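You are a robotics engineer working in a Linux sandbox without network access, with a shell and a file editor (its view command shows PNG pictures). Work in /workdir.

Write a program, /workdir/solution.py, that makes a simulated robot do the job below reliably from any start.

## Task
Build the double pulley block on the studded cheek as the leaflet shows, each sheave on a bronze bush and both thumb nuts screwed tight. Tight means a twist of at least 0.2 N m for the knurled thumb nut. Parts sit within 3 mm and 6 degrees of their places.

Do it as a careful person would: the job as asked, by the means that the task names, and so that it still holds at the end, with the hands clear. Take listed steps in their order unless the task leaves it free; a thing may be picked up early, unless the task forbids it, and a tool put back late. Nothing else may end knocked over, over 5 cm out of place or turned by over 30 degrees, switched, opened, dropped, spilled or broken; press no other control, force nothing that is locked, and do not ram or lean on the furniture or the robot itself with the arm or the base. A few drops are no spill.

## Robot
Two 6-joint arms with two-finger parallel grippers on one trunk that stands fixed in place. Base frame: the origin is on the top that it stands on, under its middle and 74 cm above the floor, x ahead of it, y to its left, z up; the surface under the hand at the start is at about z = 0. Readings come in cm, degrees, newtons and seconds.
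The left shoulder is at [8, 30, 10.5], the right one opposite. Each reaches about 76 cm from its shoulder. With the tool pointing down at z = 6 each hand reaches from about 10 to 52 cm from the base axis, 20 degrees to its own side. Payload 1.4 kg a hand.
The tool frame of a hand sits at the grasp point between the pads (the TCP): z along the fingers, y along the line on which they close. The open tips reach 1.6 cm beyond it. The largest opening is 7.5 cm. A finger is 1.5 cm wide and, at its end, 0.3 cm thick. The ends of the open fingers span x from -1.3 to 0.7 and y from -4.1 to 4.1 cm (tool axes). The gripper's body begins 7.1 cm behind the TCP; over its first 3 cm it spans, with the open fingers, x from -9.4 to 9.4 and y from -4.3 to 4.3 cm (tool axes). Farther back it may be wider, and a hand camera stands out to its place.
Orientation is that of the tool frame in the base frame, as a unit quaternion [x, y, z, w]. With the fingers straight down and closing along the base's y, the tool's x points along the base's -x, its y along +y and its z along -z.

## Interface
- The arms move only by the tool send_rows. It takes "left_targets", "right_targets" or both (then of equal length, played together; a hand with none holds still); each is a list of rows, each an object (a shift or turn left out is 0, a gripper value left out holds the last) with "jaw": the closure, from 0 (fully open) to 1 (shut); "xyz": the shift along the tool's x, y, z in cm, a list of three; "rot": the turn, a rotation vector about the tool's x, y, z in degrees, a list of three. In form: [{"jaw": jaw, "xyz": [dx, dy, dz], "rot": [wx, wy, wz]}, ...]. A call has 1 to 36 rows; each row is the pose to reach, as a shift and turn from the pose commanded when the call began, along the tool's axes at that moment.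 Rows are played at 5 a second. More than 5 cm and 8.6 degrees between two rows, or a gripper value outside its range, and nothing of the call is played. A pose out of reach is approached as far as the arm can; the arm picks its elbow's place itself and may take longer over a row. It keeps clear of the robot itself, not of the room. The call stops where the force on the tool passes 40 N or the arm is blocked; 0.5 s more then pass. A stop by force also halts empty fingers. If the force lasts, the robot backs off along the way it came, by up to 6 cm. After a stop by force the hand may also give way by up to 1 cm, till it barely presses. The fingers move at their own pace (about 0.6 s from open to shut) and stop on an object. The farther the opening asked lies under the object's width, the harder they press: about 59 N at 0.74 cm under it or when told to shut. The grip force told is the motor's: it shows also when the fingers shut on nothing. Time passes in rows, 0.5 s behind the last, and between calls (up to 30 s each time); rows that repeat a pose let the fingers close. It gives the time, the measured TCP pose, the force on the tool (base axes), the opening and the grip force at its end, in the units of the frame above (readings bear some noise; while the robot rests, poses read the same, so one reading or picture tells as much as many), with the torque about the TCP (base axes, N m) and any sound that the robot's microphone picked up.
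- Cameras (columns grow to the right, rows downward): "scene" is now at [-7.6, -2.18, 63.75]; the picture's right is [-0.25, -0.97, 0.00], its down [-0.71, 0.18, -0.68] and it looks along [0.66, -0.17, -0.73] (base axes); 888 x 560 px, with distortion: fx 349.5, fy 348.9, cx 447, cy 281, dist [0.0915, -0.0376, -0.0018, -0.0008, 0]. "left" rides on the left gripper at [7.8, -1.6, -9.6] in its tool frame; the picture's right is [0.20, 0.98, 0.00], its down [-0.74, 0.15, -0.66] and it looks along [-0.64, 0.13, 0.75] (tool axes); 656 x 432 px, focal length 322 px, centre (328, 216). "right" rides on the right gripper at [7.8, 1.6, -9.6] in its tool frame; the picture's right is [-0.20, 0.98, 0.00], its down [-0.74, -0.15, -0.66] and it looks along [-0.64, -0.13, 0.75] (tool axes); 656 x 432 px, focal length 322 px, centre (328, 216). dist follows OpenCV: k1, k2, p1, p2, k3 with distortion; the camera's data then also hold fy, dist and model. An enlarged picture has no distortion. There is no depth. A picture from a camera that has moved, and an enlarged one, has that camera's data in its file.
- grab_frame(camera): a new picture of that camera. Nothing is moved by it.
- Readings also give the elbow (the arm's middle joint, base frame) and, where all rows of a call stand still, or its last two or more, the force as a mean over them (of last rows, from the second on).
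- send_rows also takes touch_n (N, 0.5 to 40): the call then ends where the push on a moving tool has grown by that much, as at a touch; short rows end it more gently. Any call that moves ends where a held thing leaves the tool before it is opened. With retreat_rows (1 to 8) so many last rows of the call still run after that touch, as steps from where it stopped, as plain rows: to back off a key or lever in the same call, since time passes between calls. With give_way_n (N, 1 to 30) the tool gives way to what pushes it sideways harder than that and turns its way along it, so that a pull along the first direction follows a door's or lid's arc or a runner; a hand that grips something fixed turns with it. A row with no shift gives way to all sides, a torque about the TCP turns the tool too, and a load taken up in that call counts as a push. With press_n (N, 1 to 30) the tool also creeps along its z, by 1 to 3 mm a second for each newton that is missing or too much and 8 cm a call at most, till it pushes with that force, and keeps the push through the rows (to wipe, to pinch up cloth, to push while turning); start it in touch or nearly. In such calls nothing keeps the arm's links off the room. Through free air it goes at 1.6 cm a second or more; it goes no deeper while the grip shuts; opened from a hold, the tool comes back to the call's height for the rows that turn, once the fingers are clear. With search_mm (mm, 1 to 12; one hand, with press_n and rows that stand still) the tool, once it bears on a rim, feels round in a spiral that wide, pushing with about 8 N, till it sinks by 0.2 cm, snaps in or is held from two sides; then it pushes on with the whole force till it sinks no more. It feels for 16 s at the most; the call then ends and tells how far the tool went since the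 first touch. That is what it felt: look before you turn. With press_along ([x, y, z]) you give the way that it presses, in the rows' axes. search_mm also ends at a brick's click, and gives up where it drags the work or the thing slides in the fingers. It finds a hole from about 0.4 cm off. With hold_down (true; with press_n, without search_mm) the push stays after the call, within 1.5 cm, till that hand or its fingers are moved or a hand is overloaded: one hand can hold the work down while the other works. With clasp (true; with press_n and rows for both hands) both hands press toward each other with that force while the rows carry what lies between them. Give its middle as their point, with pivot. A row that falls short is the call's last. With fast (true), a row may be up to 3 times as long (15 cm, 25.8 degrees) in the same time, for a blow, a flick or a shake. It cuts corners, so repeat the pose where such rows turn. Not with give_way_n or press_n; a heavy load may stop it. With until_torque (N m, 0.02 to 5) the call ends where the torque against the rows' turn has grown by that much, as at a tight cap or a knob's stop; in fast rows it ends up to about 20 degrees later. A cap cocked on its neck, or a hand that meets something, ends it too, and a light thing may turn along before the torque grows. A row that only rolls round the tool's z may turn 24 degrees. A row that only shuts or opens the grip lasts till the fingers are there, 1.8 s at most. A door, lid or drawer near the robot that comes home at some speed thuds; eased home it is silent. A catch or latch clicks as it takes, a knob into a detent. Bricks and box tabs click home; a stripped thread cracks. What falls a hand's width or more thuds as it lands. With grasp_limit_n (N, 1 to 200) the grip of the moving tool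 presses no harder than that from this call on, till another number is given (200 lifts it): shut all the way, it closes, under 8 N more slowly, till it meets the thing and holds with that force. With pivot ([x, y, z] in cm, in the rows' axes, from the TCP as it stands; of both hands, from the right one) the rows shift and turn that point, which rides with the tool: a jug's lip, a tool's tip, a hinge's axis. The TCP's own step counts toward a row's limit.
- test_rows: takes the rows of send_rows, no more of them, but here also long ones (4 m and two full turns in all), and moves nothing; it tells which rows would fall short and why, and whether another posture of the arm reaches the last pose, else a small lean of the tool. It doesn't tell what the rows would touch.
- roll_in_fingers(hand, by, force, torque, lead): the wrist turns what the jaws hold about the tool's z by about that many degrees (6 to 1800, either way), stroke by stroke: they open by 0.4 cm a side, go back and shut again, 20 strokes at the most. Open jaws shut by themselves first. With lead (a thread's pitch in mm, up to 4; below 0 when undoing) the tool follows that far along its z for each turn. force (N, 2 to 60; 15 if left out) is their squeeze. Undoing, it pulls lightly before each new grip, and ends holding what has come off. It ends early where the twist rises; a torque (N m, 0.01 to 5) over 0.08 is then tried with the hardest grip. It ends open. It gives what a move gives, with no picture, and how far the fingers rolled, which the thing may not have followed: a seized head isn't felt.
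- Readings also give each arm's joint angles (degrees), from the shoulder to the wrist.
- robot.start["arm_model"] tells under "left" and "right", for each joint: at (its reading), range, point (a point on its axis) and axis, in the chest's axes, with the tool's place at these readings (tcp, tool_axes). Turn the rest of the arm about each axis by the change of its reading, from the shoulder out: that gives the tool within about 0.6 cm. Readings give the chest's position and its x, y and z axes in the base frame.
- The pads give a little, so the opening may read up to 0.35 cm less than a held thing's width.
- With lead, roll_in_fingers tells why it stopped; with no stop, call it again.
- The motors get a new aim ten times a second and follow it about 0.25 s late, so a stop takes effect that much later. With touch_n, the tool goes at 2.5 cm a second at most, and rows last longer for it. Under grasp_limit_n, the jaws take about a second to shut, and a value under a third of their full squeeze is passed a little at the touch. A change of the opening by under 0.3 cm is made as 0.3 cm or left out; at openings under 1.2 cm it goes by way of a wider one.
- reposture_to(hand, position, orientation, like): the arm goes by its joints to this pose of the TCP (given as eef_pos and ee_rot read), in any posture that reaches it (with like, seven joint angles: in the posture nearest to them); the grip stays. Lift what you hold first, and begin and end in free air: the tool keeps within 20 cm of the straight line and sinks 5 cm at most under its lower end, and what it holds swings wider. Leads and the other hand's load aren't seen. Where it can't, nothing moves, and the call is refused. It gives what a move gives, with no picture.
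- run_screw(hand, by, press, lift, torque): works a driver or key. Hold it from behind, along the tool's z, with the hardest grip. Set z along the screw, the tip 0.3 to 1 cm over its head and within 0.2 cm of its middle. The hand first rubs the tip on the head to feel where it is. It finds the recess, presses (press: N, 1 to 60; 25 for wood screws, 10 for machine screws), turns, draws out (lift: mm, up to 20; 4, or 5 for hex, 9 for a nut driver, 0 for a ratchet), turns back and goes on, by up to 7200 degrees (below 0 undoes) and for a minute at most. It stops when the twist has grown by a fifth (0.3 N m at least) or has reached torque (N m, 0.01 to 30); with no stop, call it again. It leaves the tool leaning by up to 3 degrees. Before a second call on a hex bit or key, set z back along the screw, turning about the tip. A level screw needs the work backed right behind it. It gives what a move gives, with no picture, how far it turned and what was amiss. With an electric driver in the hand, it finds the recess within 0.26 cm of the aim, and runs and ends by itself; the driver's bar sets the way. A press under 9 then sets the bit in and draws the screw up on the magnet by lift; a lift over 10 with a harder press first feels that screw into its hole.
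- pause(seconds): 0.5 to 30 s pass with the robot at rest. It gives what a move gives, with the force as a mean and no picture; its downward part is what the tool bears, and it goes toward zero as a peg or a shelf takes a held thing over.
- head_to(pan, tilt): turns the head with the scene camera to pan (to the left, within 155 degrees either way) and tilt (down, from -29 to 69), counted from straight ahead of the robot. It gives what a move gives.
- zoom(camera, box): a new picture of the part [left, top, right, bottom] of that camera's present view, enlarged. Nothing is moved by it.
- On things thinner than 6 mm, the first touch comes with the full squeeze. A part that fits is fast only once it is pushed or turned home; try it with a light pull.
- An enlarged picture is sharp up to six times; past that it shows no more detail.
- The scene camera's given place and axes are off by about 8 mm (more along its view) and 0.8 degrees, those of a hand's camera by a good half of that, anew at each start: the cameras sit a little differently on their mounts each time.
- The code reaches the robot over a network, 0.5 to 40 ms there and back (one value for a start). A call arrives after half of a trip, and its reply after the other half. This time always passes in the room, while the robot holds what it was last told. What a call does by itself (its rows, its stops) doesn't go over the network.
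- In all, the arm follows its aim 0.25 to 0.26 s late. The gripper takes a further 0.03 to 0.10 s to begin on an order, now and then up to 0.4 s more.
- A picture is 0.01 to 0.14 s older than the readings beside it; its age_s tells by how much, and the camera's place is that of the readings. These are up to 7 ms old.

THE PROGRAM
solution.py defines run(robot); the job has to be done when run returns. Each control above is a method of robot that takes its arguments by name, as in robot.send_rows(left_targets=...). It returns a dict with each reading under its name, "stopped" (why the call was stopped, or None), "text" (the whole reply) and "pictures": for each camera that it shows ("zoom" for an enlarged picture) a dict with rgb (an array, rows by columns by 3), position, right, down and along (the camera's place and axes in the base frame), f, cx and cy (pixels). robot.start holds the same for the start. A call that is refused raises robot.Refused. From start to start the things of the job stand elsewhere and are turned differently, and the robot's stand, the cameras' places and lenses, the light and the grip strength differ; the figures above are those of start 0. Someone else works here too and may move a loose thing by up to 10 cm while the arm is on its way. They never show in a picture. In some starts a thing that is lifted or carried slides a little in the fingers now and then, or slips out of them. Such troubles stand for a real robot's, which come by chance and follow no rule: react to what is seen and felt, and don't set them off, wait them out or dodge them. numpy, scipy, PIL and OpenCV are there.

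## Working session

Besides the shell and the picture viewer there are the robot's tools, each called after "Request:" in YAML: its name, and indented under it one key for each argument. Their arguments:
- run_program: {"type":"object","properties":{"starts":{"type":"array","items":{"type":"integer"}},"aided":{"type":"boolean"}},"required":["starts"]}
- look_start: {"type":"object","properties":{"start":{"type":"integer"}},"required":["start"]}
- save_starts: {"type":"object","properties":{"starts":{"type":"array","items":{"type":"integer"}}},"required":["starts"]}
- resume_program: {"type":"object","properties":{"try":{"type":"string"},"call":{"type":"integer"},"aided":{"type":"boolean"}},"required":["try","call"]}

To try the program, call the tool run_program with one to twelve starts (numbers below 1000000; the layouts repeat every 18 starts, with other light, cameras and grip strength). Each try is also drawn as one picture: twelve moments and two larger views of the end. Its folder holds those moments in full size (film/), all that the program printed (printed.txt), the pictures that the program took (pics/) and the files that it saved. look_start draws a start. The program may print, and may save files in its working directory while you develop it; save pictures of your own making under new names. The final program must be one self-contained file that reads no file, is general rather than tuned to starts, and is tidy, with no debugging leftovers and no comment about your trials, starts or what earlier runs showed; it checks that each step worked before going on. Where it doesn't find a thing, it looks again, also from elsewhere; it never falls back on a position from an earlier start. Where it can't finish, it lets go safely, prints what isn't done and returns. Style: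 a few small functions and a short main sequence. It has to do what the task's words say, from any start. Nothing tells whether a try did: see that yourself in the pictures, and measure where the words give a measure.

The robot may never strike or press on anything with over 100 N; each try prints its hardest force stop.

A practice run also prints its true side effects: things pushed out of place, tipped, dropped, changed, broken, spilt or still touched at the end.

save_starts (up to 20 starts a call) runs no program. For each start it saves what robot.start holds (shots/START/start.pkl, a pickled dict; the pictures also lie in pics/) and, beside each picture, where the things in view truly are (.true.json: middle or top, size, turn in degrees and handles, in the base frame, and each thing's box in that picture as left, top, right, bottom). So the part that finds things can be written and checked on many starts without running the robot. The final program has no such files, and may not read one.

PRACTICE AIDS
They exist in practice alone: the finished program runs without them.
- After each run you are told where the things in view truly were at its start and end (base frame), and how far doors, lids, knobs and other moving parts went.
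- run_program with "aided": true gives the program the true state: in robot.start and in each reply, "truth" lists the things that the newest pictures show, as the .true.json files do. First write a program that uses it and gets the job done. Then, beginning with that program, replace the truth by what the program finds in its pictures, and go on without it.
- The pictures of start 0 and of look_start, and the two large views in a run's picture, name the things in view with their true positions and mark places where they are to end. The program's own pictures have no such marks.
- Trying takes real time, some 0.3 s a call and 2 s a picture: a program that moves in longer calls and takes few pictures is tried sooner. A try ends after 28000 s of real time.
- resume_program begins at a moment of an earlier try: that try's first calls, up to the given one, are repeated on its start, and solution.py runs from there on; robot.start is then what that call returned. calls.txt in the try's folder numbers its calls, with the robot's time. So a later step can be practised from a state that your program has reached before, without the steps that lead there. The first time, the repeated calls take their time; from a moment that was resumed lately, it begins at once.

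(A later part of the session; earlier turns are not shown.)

```bash
cd /workdir; head -115 runs/003_start0/printed.txt | cut -c1-170; ls runs/003_start0/pics
```

```text
/workdir/runs/003_start0 2 True
time: 2.0
left_eef_pos: [39.74, 29.63, 11.66]
left_ee_rot: [0.0, 1.0, -0.002, -0.006]
left_ft_force: [0.5, 0.1, -0.4]
left_moment: [-0.05, -0.02, 0.07]
left_opening: 7.49
left_grasp_force: 0.0
left_joint angles: [0.4, 25.2, 0.0, 75.8, 79.7, 89.8, 0.4]
left_elbow: [19.19, 29.9, 34.39]
right_eef_pos: [30.09, -13.93, 13.74]
right_ee_rot: [-0.378, 0.926, 0.001, -0.003]
right_ft_force: [-0.2, -0.5, -0.2]
right_moment: [0.02, -0.02, 0.0]
right_opening: 7.49
right_grasp_force: 0.1
right_joint angles: [35.0, 13.7, 0.0, 86.5, 80.2, 89.8, -9.4]
right_elbow: [12.69, -25.29, 36.21]
right joints allow a turn about the tool's z of: [130.0, -110.0]
chest position: [0.01, 0.02, 10.48]
chest axes: [[1.0, 0.0, 0.0], [0.0, 1.0, 0.0], [0.0, 0.0, 1.0]]
head pan, tilt: [-14.5, 47.0]
dict_keys(['stopped', 'text', 'time', 'left_eef_pos', 'left_ee_rot', 'left_ft_force', 'left_moment', 'left_opening', 'left_grasp_force', 'left_joint angles', 'left_elbow'
t 0.7729587554931641 [ 0.09  0.07 -0.26 -0.03  0.36 -0.59]
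t 0.6508693695068359 [-0.17 -0.14 -0.01  0.32 -0.06 -0.52] [ 52.6  30.3   0.   62.6  86.9  89.8 -16.9] 3.6
t grab 0.7829842567443848 taken dict_keys(['stopped', 'text', 'taken', 'pictures'])
t zoom 0.5149965286254883 2.16 times; it has an f, cx and cy of its own
t zoom 0.8887264728546143 2.58 times; it has an f, cx and cy of its own
0 1 [-0.06 -0.03  0.04] [ 0.09  0.07 -0.2 ] [ 52.6  30.9   0.   61.7  87.3  89.9 -17.2] [-2.7 -5.  -1.4] 0.35 4.6
0 2 [-0.02 -0.03  0.04] [0.09 0.07 0.05] [ 52.6  31.1   0.   61.2  87.6  89.9 -17.4] [4.2 3.9 1.7] 0.35 5.3
0 3 [ 0.12 -0.01  0.1 ] [0.25 0.04 0.05] [ 52.5  31.3   0.   60.9  87.7  89.9 -17.5] [-2.5 -2.2 -1.4] 0.7 6.1
0 4 [0.17 0.02 0.09] [0.09 0.07 0.05] [ 52.4  31.4   0.   60.7  87.8  89.9 -17.6] [-2.8 -2.1 -2.2] 0.33 6.8
0 5 [0.23 0.01 0.08] [0.25 0.04 0.05] [ 52.4  31.5   0.   60.6  87.8  89.9 -17.7] [-2.5 -2.2 -1.3] 0.34 7.6
0 6 [0.33 0.05 0.07] [ 0.23 -0.12  0.21] [ 52.3  31.7   0.   60.3  87.8  89.9 -17.9] [2.9 3.3 1.6] 0.3 8.3
0 7 [0.42 0.02 0.05] [0.25 0.04 0.05] [ 52.2  31.8   0.   60.1  87.9  89.9 -17.9] [1.4 2.4 1.8] 0.32 9.1
0 8 [ 0.55 -0.11  0.01] [0.09 0.07 0.05] [ 52.   31.9   0.   60.1  88.   89.9 -18.1] [-7.2 -6.8 -4.1] 0.35 9.9
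0 9 [ 0.65 -0.05  0.03] [0.25 0.04 0.05] [ 51.9  32.    0.   59.9  87.9  89.9 -18.2] [1.  2.  1.5] 0.31 10.7
0 10 [ 0.7  -0.11  0.03] [0.25 0.04 0.05] [ 51.7  32.    0.   59.9  87.9  89.9 -18.3] [-0.3 -0.5  0. ] 0.82 11.4
0 9 [ 0.68 -0.09  0.01] [0.25 0.04 0.05] [ 51.8  32.1   0.   59.8  87.9  89.9 -18.3] [-2.2 -3.5 -1.6] 0.3 12.2
0 8 [ 0.65 -0.05  0.  ] [0.25 0.04 0.05] [ 51.9  32.1   0.   59.8  87.9  89.9 -18.3] [-0.4 -0.7 -0.2] 0.42 12.9
0 7 [ 0.64 -0.05 -0.01] [0.25 0.04 0.21] [ 51.9  32.1   0.   59.9  87.9  89.9 -18.3] [0.8 0.7 1.2] 0.35 13.7
0 6 [ 0.57 -0.04 -0.07] [0.09 0.07 0.21] [ 52.   32.    0.   60.1  87.8  89.9 -18.2] [1.7 0.4 0.9] 0.31 14.4
0 5 [ 0.52 -0.05 -0.14] [-0.04  0.25  0.21] [ 52.   32.    0.   60.3  87.8  89.9 -18.2] [2.  1.7 0.3] 0.31 15.2
0 4 [ 0.47 -0.08 -0.16] [-0.13  0.19  0.21] [ 52.   32.    0.   60.4  87.8  89.9 -18.1] [2.  2.1 1.2] 0.34 15.9
0 3 [ 0.35 -0.12 -0.2 ] [-0.13  0.19  0.05] [ 52.1  31.7   0.   60.9  87.6  89.9 -18. ] [2.4 2.1 1.6] 0.81 16.7
0 2 [ 0.32 -0.1  -0.2 ] [-0.13  0.19  0.05] [ 52.2  31.8   0.   60.9  87.7  89.9 -17.9] [ 0.6  0.7 -0.7] 0.3 17.4
0 1 [ 0.22 -0.04 -0.14] [-0.04  0.25  0.21] [ 52.4  31.6   0.   60.9  87.6  89.9 -17.8] [5.7 6.4 2.6] 0.32 18.2
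0 0 [ 0.1  -0.03 -0.17] [-0.13  0.19  0.21] [ 52.5  31.5   0.   61.3  87.5  89.9 -17.7] [2.6 2.3 1. ] 0.39 18.9
0 -1 [-0.04 -0.04 -0.2 ] [-0.13  0.19  0.21] [ 52.6  31.2   0.   61.7  87.3  89.9 -17.5] [2.9 4.  1.7] 0.42 19.7
0 -2 [-0.13 -0.07 -0.17] [-0.13  0.19  0.21] [ 52.7  31.1   0.   61.9  87.3  89.9 -17.4] [2.4 3.1 1.4] 0.42 20.5
0 -3 [-0.12 -0.07 -0.18] [-0.13  0.19  0.21] [ 52.7  31.1   0.   61.9  87.3  89.9 -17.4] [2.1 2.2 1.8] 0.41 21.2
0 -4 [-0.29 -0.04 -0.2 ] [-0.04  0.25  0.05] [ 52.9  30.8   0.   62.3  87.1  89.9 -17.2] [2.4 2.2 1.6] 0.85 22.0
0 -5 [-0.37 -0.03 -0.17] [-0.04  0.25  0.05] [ 53.   30.7   0.   62.5  87.1  89.9 -17.1] [2.1 2.8 0.9] 0.4 22.7
0 -6 [-0.47 -0.06 -0.21] [-0.04  0.25  0.05] [ 53.1  30.4   0.   63.   86.8  89.9 -17. ] [2.1 2.1 1.9] 0.39 23.5
0 -7 [-0.56 -0.05 -0.17] [-0.04  0.25  0.05] [ 53.2  30.3   0.   63.1  86.9  89.9 -16.9] [2.9 1.8 1.3] 0.41 24.2
0 -8 [-0.69 -0.03 -0.23] [-0.04  0.25  0.05] [ 53.4  30.1   0.   63.5  86.7  89.9 -16.7] [2.1 2.4 2.8] 0.39 25.0
0 -9 [-0.79 -0.01 -0.17] [-0.04  0.25  0.05] [ 53.5  30.    0.   63.6  86.7  89.9 -16.6] [1.6 1.4 1.2] 0.42 25.7
0 -10 [-0.89 -0.01 -0.22] [-0.04  0.25  0.05] [ 53.6  29.8   0.   63.9  86.5  89.9 -16.5] [2.2 1.6 0.2] 0.39 26.5
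0 -9 [-0.89 -0.01 -0.22] [-0.04  0.25  0.05] [ 53.6  29.8   0.   63.9  86.5  89.9 -16.5] [2.3 2.5 1.7] 0.78 27.2
0 -8 [-0.87 -0.03 -0.21] [-0.04  0.25  0.05] [ 53.6  29.8   0.   63.8  86.6  89.9 -16.5] [-0.9 -1.6 -1. ] 0.4 28.0
0 -7 [-0.81 -0.06 -0.2 ] [-0.04  0.25  0.05] [ 53.5  29.8   0.   63.8  86.5  89.9 -16.5] [-0.2 -0.6 -0.7] 0.32 28.7
0 -6 [-0.68  0.04 -0.04] [ 0.25  0.04 -0.04] [ 53.4  29.9   0.   63.3  86.6  89.9 -16.6] [-2.3 -3.1 -2.5] 0.37 29.5
0 -5 [-0.59  0.03  0.02] [ 0.25  0.04 -0.11] [ 53.3  30.    0.   63.   86.8  89.9 -16.6] [-6.5 -8.  -3.5] 0.32 30.2
0 -4 [-0.52  0.08  0.06] [ 0.38 -0.15  0.05] [ 53.3  30.1   0.   62.8  86.7  89.9 -16.8] [-2.2 -2.2 -0.7] 0.31 31.0
0 -3 [-0.46  0.07  0.04] [ 0.38 -0.15  0.05] [ 53.2  30.2   0.   62.6  86.8  89.9 -16.8] [-1.8 -2.8 -1.1] 0.33 31.7
0 -2 [-0.35  0.09  0.  ] [ 0.38 -0.15  0.05] [ 53.1  30.4   0.   62.4  86.8  89.9 -16.9] [-1.8 -2.7 -1.9] 0.75 32.5
0 -1 [-0.27  0.11  0.  ] [ 0.38 -0.15  0.05] [ 53.   30.5   0.   62.2  86.8  89.9 -17. ] [-1.8 -1.9 -0.6] 0.32 33.2
0 0 [-0.12  0.14 -0.06] [ 0.38 -0.15  0.05] [ 52.9  30.8   0.   62.   86.8  89.9 -17.2] [-4.  -2.4 -1.4] 0.35 34.0
1 1 [-0.12  0.15 -0.05] [ 0.38 -0.15  0.05] [ 52.9  30.8   0.   62.   86.8  89.9 -17.2] [-2.1 -2.2 -1.1] 0.34 34.7
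1 2 [-0.08  0.25  0.04] [ 0.38 -0.15  0.05] [ 52.9  31.2   0.   61.   87.4  89.9 -17.1] [-2.8 -5.2 -2.6] 0.32 35.5
1 3 [-0.07  0.25  0.05] [ 0.38 -0.15  0.05] [ 52.9  31.2   0.   61.   87.4  89.9 -17.2] [-1.1 -2.3 -1.5] 0.32 36.2
1 4 [-0.05  0.36  0.02] [ 0.38 -0.15  0.05] [ 53.   31.4   0.   60.7  87.4  89.9 -17.1] [-1.5 -3.1 -2.1] 0.31 37.0
1 5 [0.   0.38 0.01] [ 0.38 -0.15  0.05] [ 53.   31.7   0.   60.4  87.6  89.9 -17.1] [ 0.2 -0.1 -0.2] 0.76 37.8
1 6 [-0.08  0.54  0.02] [ 0.38 -0.15  0.3 ] [ 53.2  31.8   0.   60.1  87.6  89.9 -17.1] [3.4 3.8 1.8] 0.36 38.6
1 7 [-0.06  0.56  0.  ] [ 0.32 -0.06  0.3 ] [ 53.2  32.    0.   60.   87.7  89.9 -17.1] [2.  3.4 1.8] 0.35 39.4
1 8 [ 0.06  0.55 -0.05] [ 0.23 -0.12  0.05] [ 53.   32.2   0.   59.7  87.8  89.9 -17. ] [1.9 2.9 2.8] 0.3 40.1
1 9 [-0.02  0.65 -0.07] [ 0.32 -0.06  0.05] [ 53.2  32.3   0.   59.6  87.9  89.9 -16.9] [-5.3 -8.1 -4.4] 0.31 40.9
1 10 [ 0.    0.72 -0.06] [ 0.32 -0.06  0.05] [ 53.2  32.5   0.   59.3  87.9  89.9 -16.8] [-3.1 -6.3 -3.7] 0.31 41.6
1 9 [ 0.02  0.72 -0.05] [ 0.23 -0.12  0.05] [ 53.2  32.5   0.   59.3  87.9  89.9 -16.8] [-1.2 -3.1 -1.4] 0.32 42.4
1 8 [ 0.05  0.7  -0.05] [ 0.38 -0.15  0.05] [ 53.2  32.5   0.   59.3  87.9  89.9 -16.9] [-0.8 -1.3  0.2] 0.78 43.1
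1 7 [ 0.04  0.65 -0.09] [ 0.32 -0.06  0.05] [ 53.1  32.5   0.   59.5  87.8  89.9 -16.9] [0.8 0.7 1.2] 0.36 43.9
1 6 [-0.01  0.64 -0.12] [0.25 0.04 0.05] [ 53.2  32.4   0.   59.6  87.8  89.9 -16.9] [5.6 7.3 3. ] 0.31 44.6
1 5 [ 0.06  0.45 -0.27] [-0.04  0.25 -0.11] [ 52.9  32.4   0.   60.   87.7  89.9 -17. ] [5.6 7.1 3.5] 0.36 45.4
1 4 [-0.01  0.37 -0.25] [-0.13  0.19 -0.11] [ 53.   32.3   0.   60.2  87.8  89.9 -17. ] [ 0.8  1.1 -1.4] 0.34 46.1
1 3 [-0.01  0.33 -0.24] [-0.13  0.19  0.05] [ 52.9  32.1   0.   60.4  87.7  89.9 -17.1] [2.4 3.4 0.9] 0.35 46.9
1 2 [-0.04  0.31 -0.23] [-0.13  0.19  0.05] [ 52.9  32.    0.   60.5  87.7  89.9 -17.1] [2.2 2.6 1.7] 0.35 47.6
1 1 [-0.08  0.16 -0.16] [-0.13  0.19  0.05] [ 52.9  31.6   0.   61.   87.6  89.9 -17.2] [2.8 2.  1.4] 0.76 48.4
1 0 [-0.12  0.06 -0.17] [-0.13  0.19  0.21] [ 52.8  31.3   0.   61.6  87.4  89.9 -17.3] [6.6 7.4 3.7] 0.32 49.1
1 -1 [-0.07 -0.06 -0.22] [-0.2   0.28  0.05] [ 52.6  31.1   0.   61.9  87.2  89.9 -17.4] [1.5 2.1 1. ] 0.31 49.9
1 -2 [-0.1  -0.11 -0.19] [-0.2   0.28  0.05] [ 52.6  31.    0.   62.1  87.2  89.9 -17.4] [1.  2.3 0.6] 0.32 50.6
1 -3 [-0.12 -0.26 -0.16] [-0.2   0.28  0.05] [ 52.6  30.6   0.   62.5  87.1  89.9 -17.5] [1.8 2.5 1.7] 0.32 51.4
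1 -4 [-0.19 -0.39 -0.2 ] [-0.2   0.28  0.05] [ 52.5  30.3   0.   63.2  86.8  89.9 -17.6] [-3.8 -4.8 -3.2] 0.32 52.1
1 -5 [-0.11 -0.44 -0.16] [-0.2   0.28  0.05] [ 52.4  30.2   0.   63.2  86.8  89.9 -17.7] [0.8 2.2 0.4] 0.33 52.9
1 -6 [-0.22 -0.58 -0.16] [-0.2   0.28  0.05] [ 52.4  29.7   0.   64.   86.5  89.9 -17.7] [2.  3.  1.5] 0.92 53.6
1 -7 [-0.23 -0.63 -0.2 ] [-0.2   0.28  0.05] [ 52.3  29.6   0.   64.2  86.4  89.9 -17.8] [2.4 2.8 1.3] 0.36 54.4
1 -8 [-0.14 -0.7  -0.2 ] [-0.2   0.28  0.05] [ 52.2  29.6   0.   64.2  86.5  89.9 -17.9] [ 0.5  0.9 -0.9] 0.41 55.1
1 -9 [-0.15 -0.71 -0.15] [-0.04  0.25  0.05] [ 52.2  29.5   0.   64.3  86.4  89.9 -17.9] [1.6 2.  1.9] 0.4 55.9
1 -10 [-0.18 -0.83 -0.1 ] [-0.04  0.25  0.05] [ 52.1  29.2   0.   64.5  86.4  89.9 -18. ] [0.7 1.8 0.5] 0.36 56.6
1 -9 [-0.21 -0.8  -0.12] [-0.2   0.28  0.21] [ 52.2  29.3   0.   64.5  86.5  89.9 -18. ] [-3.2 -5.5 -2.7] 0.35 57.4
1 -8 [-0.15 -0.84 -0.11] [-0.13  0.19  0.05] [ 52.1  29.3   0.   64.5  86.4  89.9 -18.1] [-1.3 -1.6 -0.8] 0.34 58.1
1 -7 [-0.13 -0.71  0.  ] [0.09 0.07 0.21] [ 52.2  29.3   0.   64.2  86.5  89.9 -18. ] [-1.3 -2.5 -1.4] 0.76 58.9
1 -6 [-0.13 -0.71  0.  ] [0.25 0.04 0.21] [ 52.2  29.3   0.   64.2  86.5  89.9 -18. ] [-1.4 -2.  -1.4] 0.4 59.6
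1 -5 [-0.08 -0.58  0.09] [ 0.23 -0.12  0.21] [ 52.2  29.5   0.   63.7  86.5  89.9 -18. ] [-2.2 -2.3 -1.7] 0.44 60.4
1 -4 [-0.03 -0.45  0.05] [ 0.38 -0.15  0.21] [ 52.3  29.8   0.   63.2  86.6  89.9 -17.9] [-1.9 -2.2 -2.3] 0.32 61.1
1 -3 [ 0.1  -0.3   0.01] [ 0.38 -0.15  0.21] [ 52.3  30.2   0.   62.6  86.8  89.9 -17.9] [-2.4 -3.5 -1.8] 0.32 61.9
1 -2 [ 0.12 -0.28  0.01] [ 0.38 -0.15  0.21] [ 52.3  30.3   0.   62.5  86.8  89.9 -17.9] [-1.3 -3.  -1. ] 0.43 62.6
1 -1 [ 0.09 -0.25 -0.01] [ 0.38 -0.15  0.05] [ 52.3  30.4   0.   62.5  86.8  89.9 -17.8] [-1.1 -2.9 -1.3] 0.34 63.4
1 0 [ 0.08 -0.14 -0.02] [ 0.38 -0.15  0.21] [ 52.4  30.7   0.   62.1  86.9  89.9 -17.7] [-1.6 -2.5 -0.9] 0.73 64.2
2 1 [ 0.07 -0.07  0.1 ] [ 0.38 -0.15  0.05] [ 52.5  30.8   0.   61.5  87.3  89.9 -17.7] [-2.4 -2.7 -2.1] 0.32 64.9
2 2 [ 0.06 -0.08  0.11] [ 0.32 -0.06  0.05] [ 52.5  30.8   0.   61.5  87.4  89.9 -17.7] [-0.9 -2.8 -1.5] 0.33 65.7
2 3 [ 0.05 -0.1   0.24] [ 0.38 -0.15  0.05] [ 52.5  30.8   0.   61.3  87.6  89.9 -17.7] [5.  4.9 2.6] 0.37 66.5
2 4 [ 0.04 -0.11  0.22] [ 0.32 -0.06  0.21] [ 52.5  30.8   0.   61.3  87.6  89.9 -17.7] [-0.2 -0.7 -0.6] 0.34 67.3
2 5 [ 0.01 -0.19  0.26] [0.25 0.04 0.21] [ 52.5  30.8   0.   61.2  87.9  89.9 -17.7] [-2.1 -1.5 -0.9] 0.31 68.0
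2 6 [ 0.01 -0.18  0.26] [0.25 0.04 0.21] [ 52.5  30.8   0.   61.2  87.9  89.9 -17.7] [-1.6 -2.8 -1.3] 0.39 68.8
2 7 [ 0.   -0.2   0.27] [0.09 0.07 0.21] [ 52.5  30.8   0.   61.2  87.9  89.9 -17.7] [ 0.3 -0.6 -0.2] 0.74 69.5
000_left.json
000_left.png
000_right.json
000_right.png
000_scene.json
000_scene.png
003_right.json
003_right.png
004_zoom.json
004_zoom.png
005_zoom.json
005_zoom.png
```

View /workdir/runs/003_start0/pics/003_right.png

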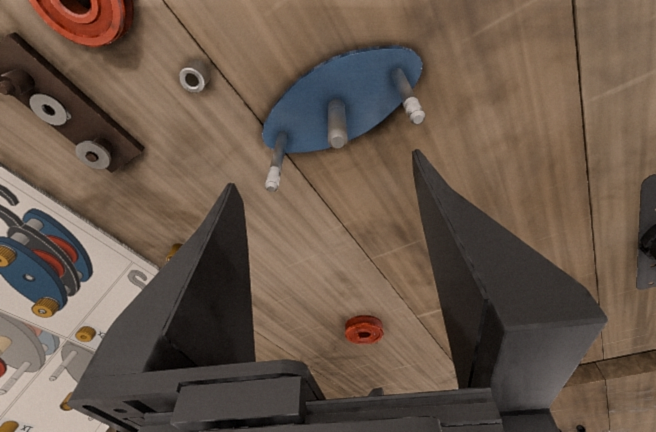

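View /workdir/runs/003_start0/pics/005_zoom.png

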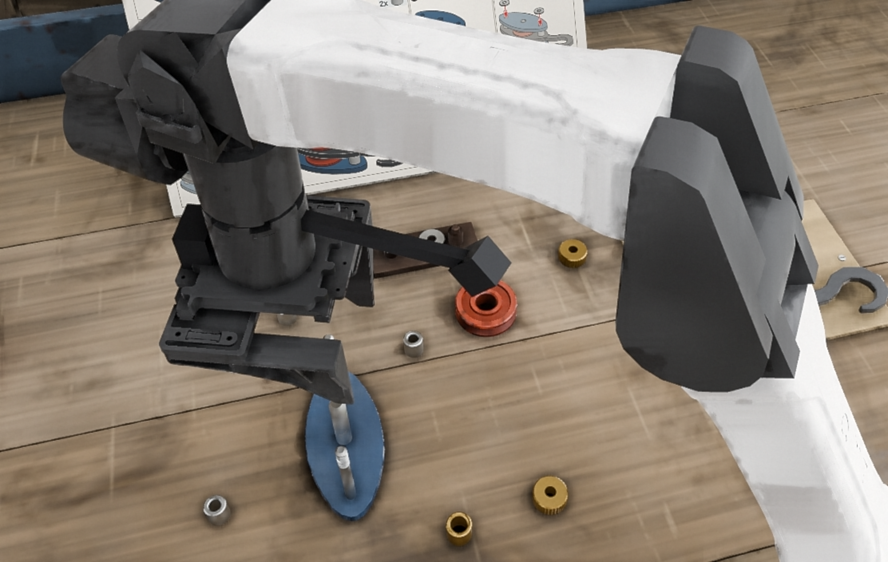

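```bash
cd /workdir; cat > dev/kin0.py <<'E'
import pickle, json, numpy as np
from scipy.spatial.transform import Rotation as Rot
np.set_printoptions(precision=3, suppress=True, linewidth=160)
def fk(m,q):
    pts=np.array(m['point']); ax=np.array(m['axis']); R=np.eye(3); t=np.zeros(3); out=[]
    for i in range(7):
        out.append((R@pts[i]+t, R@ax[i]))
        if i==2: continue
        r=Rot.from_rotvec(ax[i]/np.linalg.norm(ax[i])*np.radians(q[i]-m['at'][i])).as_matrix()
        t=R@(pts[i]-r@pts[i])+t; R=R@r
    return R@np.array(m['tcp'])+t, R@np.array(m['tool_axes']).T, out
if __name__=='__main__':
  for s in (0,7,17):
    d=pickle.load(open(f'shots/{s}/start.pkl','rb'))
    for side in('left','right'):
        m=d['arm_model'][side]
        p,R,o=fk(m,[0,0,0,90,90,90,0])
        print(side,p,R.round(4).tolist())
        for a,b in o: print('   ',a,b)
E
python3 dev/kin0.py
```

```text
left [28.096 30.001  8.373] [[-1.0, -0.0001, -0.0001], [-0.0002, 1.0, 0.0001], [0.0001, 0.0, -1.0]]
    [ 6.   30.   -4.09] [ 0.  0. -1.]
    [ 8.    29.994  0.   ] [-0.  1.  0.]
    [ 8.    29.994  0.   ] [0. 0. 0.]
    [ 7.999 30.001 26.398] [-0.  1.  0.]
    [32.506 29.997 32.398] [-0.  1.  0.]
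    [36.456 30.004 25.005] [ 1.  0. -0.]
    [32.498 30.    21.467] [ 0. -0.  1.]
right [ 28.097 -29.992   8.379] [[-1.0, -0.0001, 0.0002], [-0.0002, 1.0, 0.0], [-0.0002, 0.0, -1.0]]
    [  6.   -30.    -4.09] [0. 0. 1.]
    [  8.    -29.994  -0.   ] [-0.  1.  0.]
    [  8.    -29.994  -0.   ] [0. 0. 0.]
    [  7.998 -29.997  26.405] [-0.  1.  0.]
    [ 32.491 -29.997  32.404] [-0.  1. -0.]
    [ 36.449 -29.994  25.006] [-1. -0. -0.]
    [ 32.501 -29.998  21.48 ] [ 0.  0. -1.]
left [28.097 30.001  8.381] [[-1.0, -0.0001, 0.0001], [-0.0, 1.0, 0.0001], [-0.0001, 0.0, -1.0]]
    [ 6.   30.   -4.09] [ 0.  0. -1.]
    [ 8.    29.996 -0.   ] [-0.  1.  0.]
    [ 8.    29.996 -0.   ] [0. 0. 0.]
    [ 7.995 30.    26.406] [-0.  1.  0.]
    [32.495 29.998 32.402] [-0.  1.  0.]
    [36.449 29.999 25.007] [1. 0. 0.]
    [32.499 29.996 21.472] [-0. -0.  1.]
right [ 28.103 -29.996   8.373] [[-1.0, -0.0, 0.0001], [-0.0, 1.0, 0.0], [-0.0001, -0.0, -1.0]]
    [  6.   -30.    -4.09] [0. 0. 1.]
    [  8.    -29.994   0.   ] [-0.  1.  0.]
    [  8.    -29.994   0.   ] [0. 0. 0.]
    [  7.998 -29.995  26.401] [-0.  1.  0.]
    [ 32.501 -30.     32.407] [-0.  1.  0.]
    [ 36.451 -29.997  25.011] [-1. -0. -0.]
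    [ 32.496 -30.004  21.474] [ 0.  0. -1.]
left [28.103 30.006  8.374] [[-1.0, 0.0001, -0.0], [0.0, 1.0, 0.0], [0.0, 0.0, -1.0]]
    [ 6.   30.   -4.09] [ 0.  0. -1.]
    [ 8.    29.995  0.   ] [-0.  1.  0.]
    [ 8.    29.995  0.   ] [0. 0. 0.]
    [ 8.    29.999 26.404] [-0.  1. -0.]
    [32.501 29.994 32.398] [-0.  1. -0.]
    [36.452 30.001 25.002] [ 1.  0. -0.]
    [32.506 29.998 21.475] [ 0. -0.  1.]
right [ 28.097 -30.      8.373] [[-1.0, -0.0001, 0.0001], [-0.0, 1.0, -0.0], [-0.0001, -0.0001, -1.0]]
    [  6.   -30.    -4.09] [0. 0. 1.]
    [  8.    -30.002   0.   ] [-0.  1.  0.]
    [  8.    -30.002   0.   ] [0. 0. 0.]
    [  7.995 -30.001  26.406] [-0.  1. -0.]
    [ 32.493 -30.     32.406] [-0.  1. -0.]
    [ 36.453 -30.002  25.005] [-1. -0. -0.]
    [ 32.501 -30.003  21.472] [ 0. -0. -1.]
```

```bash
cd /workdir; cat > dev/kin.py <<'E'
import numpy as np
from scipy.spatial.transform import Rotation as Rot
BASE={'left':np.array([6.,30.,10.5]),'right':np.array([6.,-30.,10.5])}
SIGN={'left':-1,'right':1}
LIM=np.array([[-148,173],[-88,118],[2,175],[-88,88],[2,178],[-118,118]],float)
def rot(a,d): return Rot.from_euler(a,d,degrees=True).as_matrix()
def fk(side,q):
    s=SIGN[side]
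    R1=rot('z',s*q[0]); sh=BASE[side]+R1@[2,0,0]
    R2=R1@rot('y',q[1]); el=sh+R2@[0,0,26.4]
    R3=R2@rot('y',q[2]-90); j4=el+R3@[24.5,0,6.]
    R4=R3@rot('y',q[3]-90); w=j4+R4@[0,0,-7.4]
    R6=R4@rot('x',-s*(q[4]-90))@rot('z',-s*q[5])@rot('y',180)
    return w+R6@[4.4,0,16.63],R6,(sh,el,j4,w)
def ik(side,p,R):
    s=SIGN[side]
    w=np.asarray(p)-R@[4.4,0,16.63]-BASE[side]
    a=np.degrees(np.arctan2(w[1],w[0]))
    M=rot('z',-a)@R@rot('y',180)
    pitch,x,z=Rot.from_matrix(M).as_euler('YXZ',degrees=True)
    u=np.hypot(w[0],w[1])-2+7.4*np.sin(np.radians(pitch)); v=w[2]+7.4*np.cos(np.radians(pitch))
    d=np.hypot(u,v); L=np.hypot(24.5,6)
    if d>26.4+L-0.01 or d<3: return None
    q2=np.degrees(np.arctan2(u,v)-np.arccos((d*d+26.4**2-L*L)/(2*d*26.4)))
    q3=180-np.degrees(np.arccos((26.4**2+L*L-d*d)/(2*26.4*L)))+np.degrees(np.arctan2(6,24.5))
    return np.array([s*a,q2,q3,pitch+180-q2-q3,90-s*x,-s*z])
def margin(side,p,R):
    q=ik(side,p,R)
    if q is None: return -99
    return min((q-LIM[:,0]).min(),(LIM[:,1]-q).min(),q[2]-20)
if __name__=='__main__':
    np.set_printoptions(precision=2,suppress=True,linewidth=200)
    for side,q in(('left',[0.4, 25.2, 75.8, 79.8, 89.8, 0.4]),('right',[52.6,30.3,62.6,86.9,89.8,-16.9]),('left',[20,30,60,50,70,40]),('right',[20,30,60,50,70,40])):
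        p,R,_=fk(side,q); print(p,Rot.from_matrix(R).as_quat(),ik(side,p,R))
    import pickle,kin0
    d=pickle.load(open('shots/0/start.pkl','rb'))
    for side in BASE: print(kin0.fk(d['arm_model'][side],[20,30,0,60,50,70,40])[:2],fk(side,[20,30,60,50,70,40])[:2])
    for roll in (0,45,90,110):
      print('roll',roll)
      for z in (1.5,4,7,9,11,14):
        row=[]
        for r in range(10,76,4):
            b='  -'
            for lean in range(0,70,1):
                R=rot('y',-lean)@rot('z',roll)@rot('y',180)
                if margin('right',[6+r,-30,z],R)>1: b='%3d'%lean;break
            row.append(b)
        print('%4.1f'%z,' '.join(row))
    print('    ',' '.join('%3d'%r for r in range(10,76,4)))
E
PYTHONPATH=dev python3 dev/kin.py
```

```text
[39.7  29.68 11.64] [-0.    1.   -0.   -0.01] [ 0.4 25.2 75.8 79.8 89.8  0.4]
[28.81 -2.17 14.  ] [-0.57  0.82  0.    0.  ] [ 52.6  30.3  62.6  86.9  89.8 -16.9]
[51.35  4.61 20.3 ] [-0.1   0.92 -0.31  0.21] [20. 30. 60. 50. 70. 40.]
[51.35 -4.61 20.3 ] [0.1  0.92 0.31 0.21] [20. 30. 60. 50. 70. 40.]
(array([51.345,  4.616,  9.795]), array([[-0.891, -0.058,  0.451],
       [-0.319,  0.787, -0.528],
       [-0.324, -0.614, -0.72 ]])) (array([51.35 ,  4.613, 20.298]), array([[-0.891, -0.058,  0.451],
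       [-0.319,  0.787, -0.528],
       [-0.324, -0.614, -0.72 ]]))
(array([51.345, -4.604,  9.814]), array([[-0.891,  0.058,  0.451],
       [ 0.318,  0.787,  0.528],
       [-0.324,  0.614, -0.72 ]])) (array([51.35 , -4.613, 20.298]), array([[-0.891,  0.058,  0.451],
       [ 0.319,  0.787,  0.528],
       [-0.324,  0.614, -0.72 ]]))
roll 0
 1.5   0   0   0   0   0   0   0   0   0   0   8  17  26  36  45  56  69
 4.0   0   0   0   0   0   0   0   0   0   2  10  19  28  37  47  57  69
 7.0   0   0   0   0   0   0   0   0   0   5  13  22  31  40  49  59   -
 9.0   0   0   0   0   0   0   0   0   1   7  15  24  33  41  50  60   -
11.0   0   0   0   0   0   0   0   0   4  10  18  26  35  43  52  62   -
14.0   0   0   0   0   0   0   0   3   8  14  21  30  38  46  55  65   -
roll 45
 1.5   0   0   0   0   0   0   0   0   0   0   5  15  24  33  42  53  67
 4.0   0   0   0   0   0   0   0   0   0   0   7  16  25  34  44  54  67
 7.0   0   0   0   0   0   0   0   0   0   3  10  19  28  37  46  56  69
 9.0   0   0   0   0   0   0   0   0   0   5  12  21  30  39  48  58   -
11.0   0   0   0   0   0   0   0   0   2   8  15  23  32  40  49  59   -
14.0   1   0   0   0   0   0   0   2   6  12  18  27  35  43  52  62   -
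roll 90
 1.5   0   0   0   0   0   0   0   0   0   0   0   7  17  26  35  46  60
 4.0   0   0   0   0   0   0   0   0   0   0   1   9  18  27  37  48  61
 7.0   0   0   0   0   0   0   0   0   0   0   4  12  21  30  39  50  63
 9.0   0   0   0   0   0   0   0   0   0   0   6  14  23  31  41  51  64
11.0   0   0   0   0   0   0   0   0   0   3   9  16  25  33  42  53  65
14.0  11   0   0   0   0   0   0   0   3   7  12  20  28  36  45  55  68
roll 110
 1.5   0   0   0   0   0   0   0   0   0   0   0   4  13  22  32  43  56
 4.0   0   0   0   0   0   0   0   0   0   0   0   6  15  24  33  44  57
 7.0   0   0   0   0   0   0   0   0   0   0   2   8  17  26  35  46  59
 9.0   0   0   0   0   0   0   0   0   0   0   4  10  19  28  37  47  60
11.0   0   0   0   0   0   0   0   0   0   1   6  13  21  30  39  49  62
14.0   -   1   0   0   0   0   0   0   1   5  10  16  24  33  42  52  64
      10  14  18  22  26  30  34  38  42  46  50  54  58  62  66  70  74
```

```bash
cd /workdir; cat > dev/lay.py <<'E'
import json,pickle,numpy as np
def layout(s):
    t={}
    for c in ('scene','left','right'):
        for x in json.load(open(f'/workdir/shots/{s}/pics/000_{c}.true.json'))['things']:
            t[(x['name'],tuple(x['centre']))]=x
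    return [x for k,x in sorted(t.items())]
if __name__=='__main__':
  for s in range(18):
    L=layout(s); out=[]
    ch=[x for x in L if x['name']=='studded cheek'][0]
    lf=[x for x in L if 'leaflet' in x['name']][0]
    a=np.radians(lf['yaw']); u=np.array([np.cos(a),np.sin(a)]); n=np.array([-u[1],u[0]])
    for x in L:
        c=np.array(x['centre'][:2]); dl=np.hypot(*(c-[6,30])); dr=np.hypot(*(c-[6,-30]))
        if 'leaflet' in x['name']: continue
        e=c-lf['centre'][:2]; lu,ln=e@u,e@n
        dleaf=np.hypot(max(abs(lu)-21,0),max(abs(ln)-9.6,0))
        near=min(np.hypot(*(c-y['centre'][:2])) for y in L if y is not x and 'leaflet' not in y['name'])
        fl=[]
        if min(dl,dr)>47 or min(dl,dr)<16 or x is ch: fl.append(f'L{dl:.0f}R{dr:.0f}')
        if dleaf<9: fl.append(f'leaf{dleaf:.0f}')
        if near<5.5 and 'washer' not in x['name']: fl.append(f'near{near:.1f}')
        if np.hypot(*c)<14: fl.append(f'pole{np.hypot(*c):.0f}')
        if 'washer' in x['name']: fl.append(f"z{x['centre'][2]}t{x['tilt']}")
        if fl: out.append(('BASE' if x is ch else x['name'].split()[-1][:4])+':'+','.join(fl))
    print(s,' '.join(out))
E
python3 dev/lay.py
```

```text
0 bush:L52R58,leaf4 spac:leaf5 BASE:L38R38 wash:z2.3t0 wash:z0.9t0
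1 plat:L86R52 nut:L76R56,leaf8 spac:pole9 BASE:L32R36 wash:leaf8,z2.3t0 wash:leaf8,z2.3t0 chee:L82R55
2 bush:pole9 plat:L85R54 shea:leaf9 spac:L49R48,leaf9 spac:L54R54,leaf4 BASE:L38R36 wash:L56R50,leaf9,z0.9t0 wash:L60R52,leaf8,z2.3t0 chee:L82R58
3 bush:L52R77,leaf5 nut:L60R48,leaf7 shea:L11R62 BASE:L38R33 wash:L52R49,z2.3t0 wash:L50R52,z0.9t0
4 bush:leaf8 nut:L50R13 nut:L56R13 spac:leaf8 BASE:L41R36 wash:leaf5,z2.3t0 wash:leaf5,z2.3t0
5 bush:near5.1 bush:near5.1 nut:leaf7 shea:L48R52,leaf7 spac:leaf9 BASE:L37R30 wash:leaf6,z2.3t0 wash:leaf6,z2.3t0
6 BASE:L75R43,leaf7 wash:z0.9t0 wash:z2.3t0
7 bush:L71R57 plat:L80R50 spac:near4.6 spac:near4.6 spac:leaf8 BASE:L79R40 wash:L49R49,z2.3t0 wash:L54R50,z1.6t43 chee:L77R55
8 plat:L85R54 nut:L88R48 spac:L12R52 spac:near4.4 spac:near4.4 BASE:L65R36 wash:L60R52,leaf9,z2.3t0 chee:L83R58
9 bush:near5.4 plat:L92R53 nut:L90R67 shea:pole12 spac:near5.4 spac:leaf3 BASE:L78R31 wash:leaf9,z0.9t0 wash:z2.3t0 chee:L88R55
10 bush:leaf5 shea:L15R47 spac:pole14 spac:leaf5 spac:leaf6 BASE:L43R33 wash:leaf9,z2.3t0 wash:L49R49,leaf9,z0.9t0 chee:L72R52
11 nut:leaf7 spac:L48R56,leaf9 BASE:L48R27 wash:z2.3t0 wash:z0.9t0
12 bush:leaf6 nut:near4.9 nut:near4.9 shea:L11R54 spac:leaf5 BASE:L33R41 wash:z2.3t0 wash:z2.3t0
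13 bush:near5.4 nut:leaf8 spac:near5.4 BASE:L46R34 wash:z2.3t0 wash:z2.3t0
14 bush:near4.7 shea:L70R12 shea:L64R52 spac:L49R16,near4.7 BASE:L82R22 wash:z2.3t0 wash:z1.6t45
15 nut:leaf8 shea:leaf8 spac:near5.5 spac:near5.5 BASE:L47R32 wash:z2.3t0 wash:z2.3t0
16 bush:L60R69,leaf8 spac:L48R56,leaf7 BASE:L26R49 wash:leaf6,z2.3t0 wash:leaf6,z0.9t0
17 shea:pole11 spac:pole13 spac:pole7 BASE:L74R32 wash:z2.3t0 wash:L50R49,z2.3t0 chee:L72R52
```

```bash
cd /workdir; cat >> dev/base.py <<'E'
class Cam:
    def __init__(s,d):
        s.d=d; s.rgb=d.get('rgb'); s.p=np.array(d['position'],float); s.R=np.array([d['right'],d['down'],d['along']],float).T
        s.K=np.array([[d['f'],0,d['cx']],[0,d.get('fy',d['f']),d['cy']],[0,0,1.]]); s.dist=np.array(d.get('dist',[0]*5),float)
    def px(s,P):
        P=np.asarray(P,float); c=(P.reshape(-1,3)-s.p)@s.R
        return cv2.projectPoints(c,np.zeros(3),np.zeros(3),s.K,s.dist)[0].reshape(P.shape[:-1]+(2,))
    def ray(s,uv):
        uv=np.asarray(uv,float); n=cv2.undistortPoints(uv.reshape(-1,1,2),s.K,s.dist).reshape(-1,2)
        return (np.c_[n,np.ones(len(n))]@s.R.T).reshape(uv.shape[:-1]+(3,))
    def at(s,uv,z):
        r=s.ray(uv); return s.p+r*((z-s.p[2])/r[...,2])[...,None]
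def zoom_at(robot,name,cam,P,k):
    u,v=cam.px(P); h,w=cam.rgb.shape[:2]; a,b=w/k/2,h/k/2
    u=np.clip(u,a,w-a); v=np.clip(v,b,h-b)
    return Cam(robot.zoom(camera=name,box=[float(u-a),float(v-b),float(u+a),float(v+b)])['pictures']['zoom'])
E
cat > solution.py <<'E'
import sys; sys.path.insert(0,'/workdir/dev')
from base import *
def run(robot):
    c=Cam(robot.start['pictures']['scene'])
    W=[t['centre'] for t in robot.start['truth'] if 'washer' in t['name']]
    z=zoom_at(robot,'scene',c,np.mean(W,0),7)
E
cat > dev/mont.py <<'E'
import sys,cv2,numpy as np
def mont(ims,cols,out,w=None):
    ims=[cv2.imread(i) if isinstance(i,str) else i for i in ims]
    if w: ims=[cv2.resize(i,(w,int(i.shape[0]*w/i.shape[1])),interpolation=cv2.INTER_AREA) for i in ims]
    H=max(i.shape[0] for i in ims); W=max(i.shape[1] for i in ims); rows=-(-len(ims)//cols)
    m=np.zeros((rows*H,cols*W,3),np.uint8)
    for k,i in enumerate(ims): m[k//cols*H:k//cols*H+i.shape[0],k%cols*W:k%cols*W+i.shape[1]]=i
    cv2.imwrite(out,m)
if __name__=='__main__':
    mont(sys.argv[3:],int(sys.argv[1]),'/tmp/m.png',int(sys.argv[2]) or None)
E
```

```text
(no output)
```

Request:
run_program:
  starts: [7,14,8,25]
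  aided: true

```text
start 7: the program ran to its end; ended at 0 s after 1 calls; force stops 0; side effects: none; picture: runs/004_start7/film.png
truly, at the start (base frame, cm): studded cheek middle [44.6, -39.0, 3.9], turned -63.0 degrees; hook plate middle [56.2, -32.8, 2.2], turned -45.0 degrees; top cheek middle [60.8, -24.5, 2.2], turned -45.0 degrees; bronze bush middle [60.9, -15.3, 0.9], turned -79.0 degrees; rope sheave middle [37.1, -9.4, 0.8], turned -88.0 degrees; steel spacer middle [38.0, 9.0, 0.9], turned 34.0 degrees; steel spacer middle [27.3, -10.2, 0.9], turned 90.0 degrees; bronze bush middle [35.0, -16.3, 0.9], turned -28.0 degrees; rope sheave middle [26.1, -1.2, 0.8], turned -29.0 degrees; steel spacer middle [17.1, 15.0, 0.9], turned -155.0 degrees; steel spacer middle [21.7, 15.5, 0.9], turned -42.0 degrees; thick washer middle [44.9, -0.4, 2.3], turned -45.0 degrees; thick washer middle [48.5, -3.3, 1.6], turned -39.0 degrees; knurled thumb nut middle [23.3, -21.3, 0.6], turned 93.0 degrees; knurled thumb nut middle [44.4, -14.3, 0.6], turned -137.0 degrees; pulley leaflet middle [56.7, 15.0, 13.3], turned -44.0 degrees
truly, at the end (base frame, cm): studded cheek middle [44.6, -39.0, 3.9], turned -63.0 degrees; hook plate middle [56.2, -32.8, 2.2], turned -45.0 degrees; top cheek middle [60.8, -24.5, 2.2], turned -45.0 degrees; bronze bush middle [60.9, -15.3, 0.9], turned -79.0 degrees; rope sheave middle [37.1, -9.4, 0.8], turned -88.0 degrees; steel spacer middle [38.0, 9.0, 0.9], turned 34.0 degrees; steel spacer middle [27.3, -10.2, 0.9], turned 90.0 degrees; bronze bush middle [35.0, -16.3, 0.9], turned -28.0 degrees; rope sheave middle [26.1, -1.2, 0.8], turned -29.0 degrees; steel spacer middle [17.1, 15.0, 0.9], turned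 -155.0 degrees; steel spacer middle [21.7, 15.5, 0.9], turned -42.0 degrees; thick washer middle [44.9, -0.4, 2.3], turned -45.0 degrees; thick washer middle [48.5, -3.3, 1.6], turned -39.0 degrees; knurled thumb nut middle [23.3, -21.3, 0.6], turned 93.0 degrees; knurled thumb nut middle [44.4, -14.3, 0.6], turned -137.0 degrees; pulley leaflet middle [56.7, 15.0, 13.3], turned -44.0 degrees

start 14: the program ran to its end; ended at 0 s after 1 calls; force stops 0; side effects: none; picture: runs/004_start14/film.png
truly, at the start (base frame, cm): studded cheek middle [3.3, -51.5, 3.9], turned 156.0 degrees; hook plate middle [27.6, -62.9, 2.2], turned -93.0 degrees; top cheek middle [35.7, -60.3, 2.2], turned -90.0 degrees; bronze bush middle [39.9, -19.8, 0.9], turned 167.0 degrees; rope sheave middle [13.8, -39.7, 0.8], turned -28.0 degrees; steel spacer middle [21.0, -19.6, 0.9], turned -21.0 degrees; steel spacer middle [15.8, -17.8, 0.9], turned 103.0 degrees; bronze bush middle [14.1, -13.4, 0.9], turned 77.0 degrees; rope sheave middle [54.3, -11.6, 0.8], turned 11.0 degrees; steel spacer middle [42.6, 3.1, 0.9], turned 176.0 degrees; steel spacer middle [33.6, -9.9, 0.9], turned 131.0 degrees; thick washer middle [41.7, -33.4, 1.6], turned -107.0 degrees; thick washer middle [41.5, -38.0, 2.3], turned -90.0 degrees; knurled thumb nut middle [20.0, -57.8, 0.6], turned 180.0 degrees; knurled thumb nut middle [34.4, -45.7, 0.6], turned 44.0 degrees; pulley leaflet middle [60.7, -42.5, 13.3], turned -89.0 degrees
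truly, at the end (base frame, cm): studded cheek middle [3.3, -51.5, 3.9], turned 156.0 degrees; hook plate middle [27.6, -62.9, 2.2], turned -93.0 degrees; top cheek middle [35.7, -60.3, 2.2], turned -90.0 degrees; bronze bush middle [39.9, -19.8, 0.9], turned 167.0 degrees; rope sheave middle [13.8, -39.7, 0.8], turned -28.0 degrees; steel spacer middle [21.0, -19.6, 0.9], turned -21.0 degrees; steel spacer middle [15.8, -17.8, 0.9], turned 103.0 degrees; bronze bush middle [14.1, -13.4, 0.9], turned 77.0 degrees; rope sheave middle [54.3, -11.6, 0.8], turned 11.0 degrees; steel spacer middle [42.6, 3.1, 0.9], turned 176.0 degrees; steel spacer middle [33.6, -9.9, 0.9], turned 131.0 degrees; thick washer middle [41.7, -33.4, 1.6], turned -107.0 degrees; thick washer middle [41.5, -38.0, 2.3], turned -90.0 degrees; knurled thumb nut middle [20.0, -57.8, 0.6], turned 180.0 degrees; knurled thumb nut middle [34.4, -45.7, 0.6], turned 44.0 degrees; pulley leaflet middle [60.7, -42.5, 13.3], turned -89.0 degrees

start 8: the program ran to its end; ended at 0 s after 1 calls; force stops 0; side effects: none; picture: runs/004_start8/film.png
truly, at the start (base frame, cm): studded cheek middle [41.9, -24.2, 3.9], turned 59.0 degrees; hook plate middle [59.7, -36.4, 2.2], turned -45.0 degrees; top cheek middle [64.0, -28.9, 2.2], turned -44.0 degrees; bronze bush middle [34.7, -15.6, 0.9], turned 104.0 degrees; rope sheave middle [14.8, 1.3, 0.8], turned -123.0 degrees; steel spacer middle [39.2, -8.7, 0.9], turned 91.0 degrees; steel spacer middle [38.0, -1.1, 0.9], turned 113.0 degrees; bronze bush middle [50.6, -17.3, 0.9], turned 172.0 degrees; rope sheave middle [23.2, 15.6, 0.8], turned -80.0 degrees; steel spacer middle [41.2, -12.6, 0.9], turned 138.0 degrees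; steel spacer middle [14.1, 21.7, 0.9], turned -10.0 degrees; thick washer middle [52.7, -8.1, 2.3], turned -45.0 degrees; knurled thumb nut middle [31.5, -9.7, 0.6], turned 156.0 degrees; knurled thumb nut middle [52.1, -44.7, 0.6], turned 136.0 degrees; pulley leaflet middle [64.3, 6.0, 13.3], turned -46.0 degrees
truly, at the end (base frame, cm): studded cheek middle [41.9, -24.2, 3.9], turned 59.0 degrees; hook plate middle [59.7, -36.4, 2.2], turned -45.0 degrees; top cheek middle [64.0, -28.9, 2.2], turned -44.0 degrees; bronze bush middle [34.7, -15.6, 0.9], turned 104.0 degrees; rope sheave middle [14.8, 1.3, 0.8], turned -123.0 degrees; steel spacer middle [39.2, -8.7, 0.9], turned 91.0 degrees; steel spacer middle [38.0, -1.1, 0.9], turned 113.0 degrees; bronze bush middle [50.6, -17.3, 0.9], turned 172.0 degrees; rope sheave middle [23.2, 15.6, 0.8], turned -80.0 degrees; steel spacer middle [41.2, -12.6, 0.9], turned 138.0 degrees; steel spacer middle [14.1, 21.7, 0.9], turned -10.0 degrees; thick washer middle [49.7, -4.6, 1.6], turned -50.0 degrees; thick washer middle [52.7, -8.1, 2.3], turned -45.0 degrees; knurled thumb nut middle [31.5, -9.7, 0.6], turned 156.0 degrees; knurled thumb nut middle [52.1, -44.7, 0.6], turned 136.0 degrees; pulley leaflet middle [64.3, 6.0, 13.3], turned -46.0 degrees

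start 25: the program ran to its end; ended at 0 s after 1 calls; force stops 0; side effects: none; picture: runs/004_start25/film.png
truly, at the start (base frame, cm): studded cheek middle [44.6, -39.0, 3.9], turned -63.0 degrees; hook plate middle [56.2, -32.8, 2.2], turned -45.0 degrees; top cheek middle [60.8, -24.5, 2.2], turned -45.0 degrees; bronze bush middle [60.9, -15.3, 0.9], turned -79.0 degrees; rope sheave middle [37.1, -9.4, 0.8], turned -88.0 degrees; steel spacer middle [38.0, 9.0, 0.9], turned 34.0 degrees; steel spacer middle [27.3, -10.2, 0.9], turned 90.0 degrees; bronze bush middle [35.0, -16.3, 0.9], turned -28.0 degrees; rope sheave middle [26.1, -1.2, 0.8], turned -29.0 degrees; steel spacer middle [17.1, 15.0, 0.9], turned -155.0 degrees; steel spacer middle [21.7, 15.5, 0.9], turned -42.0 degrees; thick washer middle [44.9, -0.4, 2.3], turned -45.0 degrees; thick washer middle [48.5, -3.3, 1.6], turned -39.0 degrees; knurled thumb nut middle [23.3, -21.3, 0.6], turned 93.0 degrees; knurled thumb nut middle [44.4, -14.3, 0.6], turned -137.0 degrees; pulley leaflet middle [56.7, 15.0, 13.3], turned -44.0 degrees
truly, at the end (base frame, cm): studded cheek middle [44.6, -39.0, 3.9], turned -63.0 degrees; hook plate middle [56.2, -32.8, 2.2], turned -45.0 degrees; top cheek middle [60.8, -24.5, 2.2], turned -45.0 degrees; bronze bush middle [60.9, -15.3, 0.9], turned -79.0 degrees; rope sheave middle [37.1, -9.4, 0.8], turned -88.0 degrees; steel spacer middle [38.0, 9.0, 0.9], turned 34.0 degrees; steel spacer middle [27.3, -10.2, 0.9], turned 90.0 degrees; bronze bush middle [35.0, -16.3, 0.9], turned -28.0 degrees; rope sheave middle [26.1, -1.2, 0.8], turned -29.0 degrees; steel spacer middle [17.1, 15.0, 0.9], turned -155.0 degrees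; steel spacer middle [21.7, 15.5, 0.9], turned -42.0 degrees; thick washer middle [44.9, -0.4, 2.3], turned -45.0 degrees; thick washer middle [48.5, -3.3, 1.6], turned -39.0 degrees; knurled thumb nut middle [23.3, -21.3, 0.6], turned 93.0 degrees; knurled thumb nut middle [44.4, -14.3, 0.6], turned -137.0 degrees; pulley leaflet middle [56.7, 15.0, 13.3], turned -44.0 degrees
```

```bash
cd /workdir; ls runs; python3 dev/mont.py 2 700 runs/00[4-7]*/pics/001_zoom.png
```

```text
002_start0
003_start0
004_start14
004_start25
004_start7
004_start8
```

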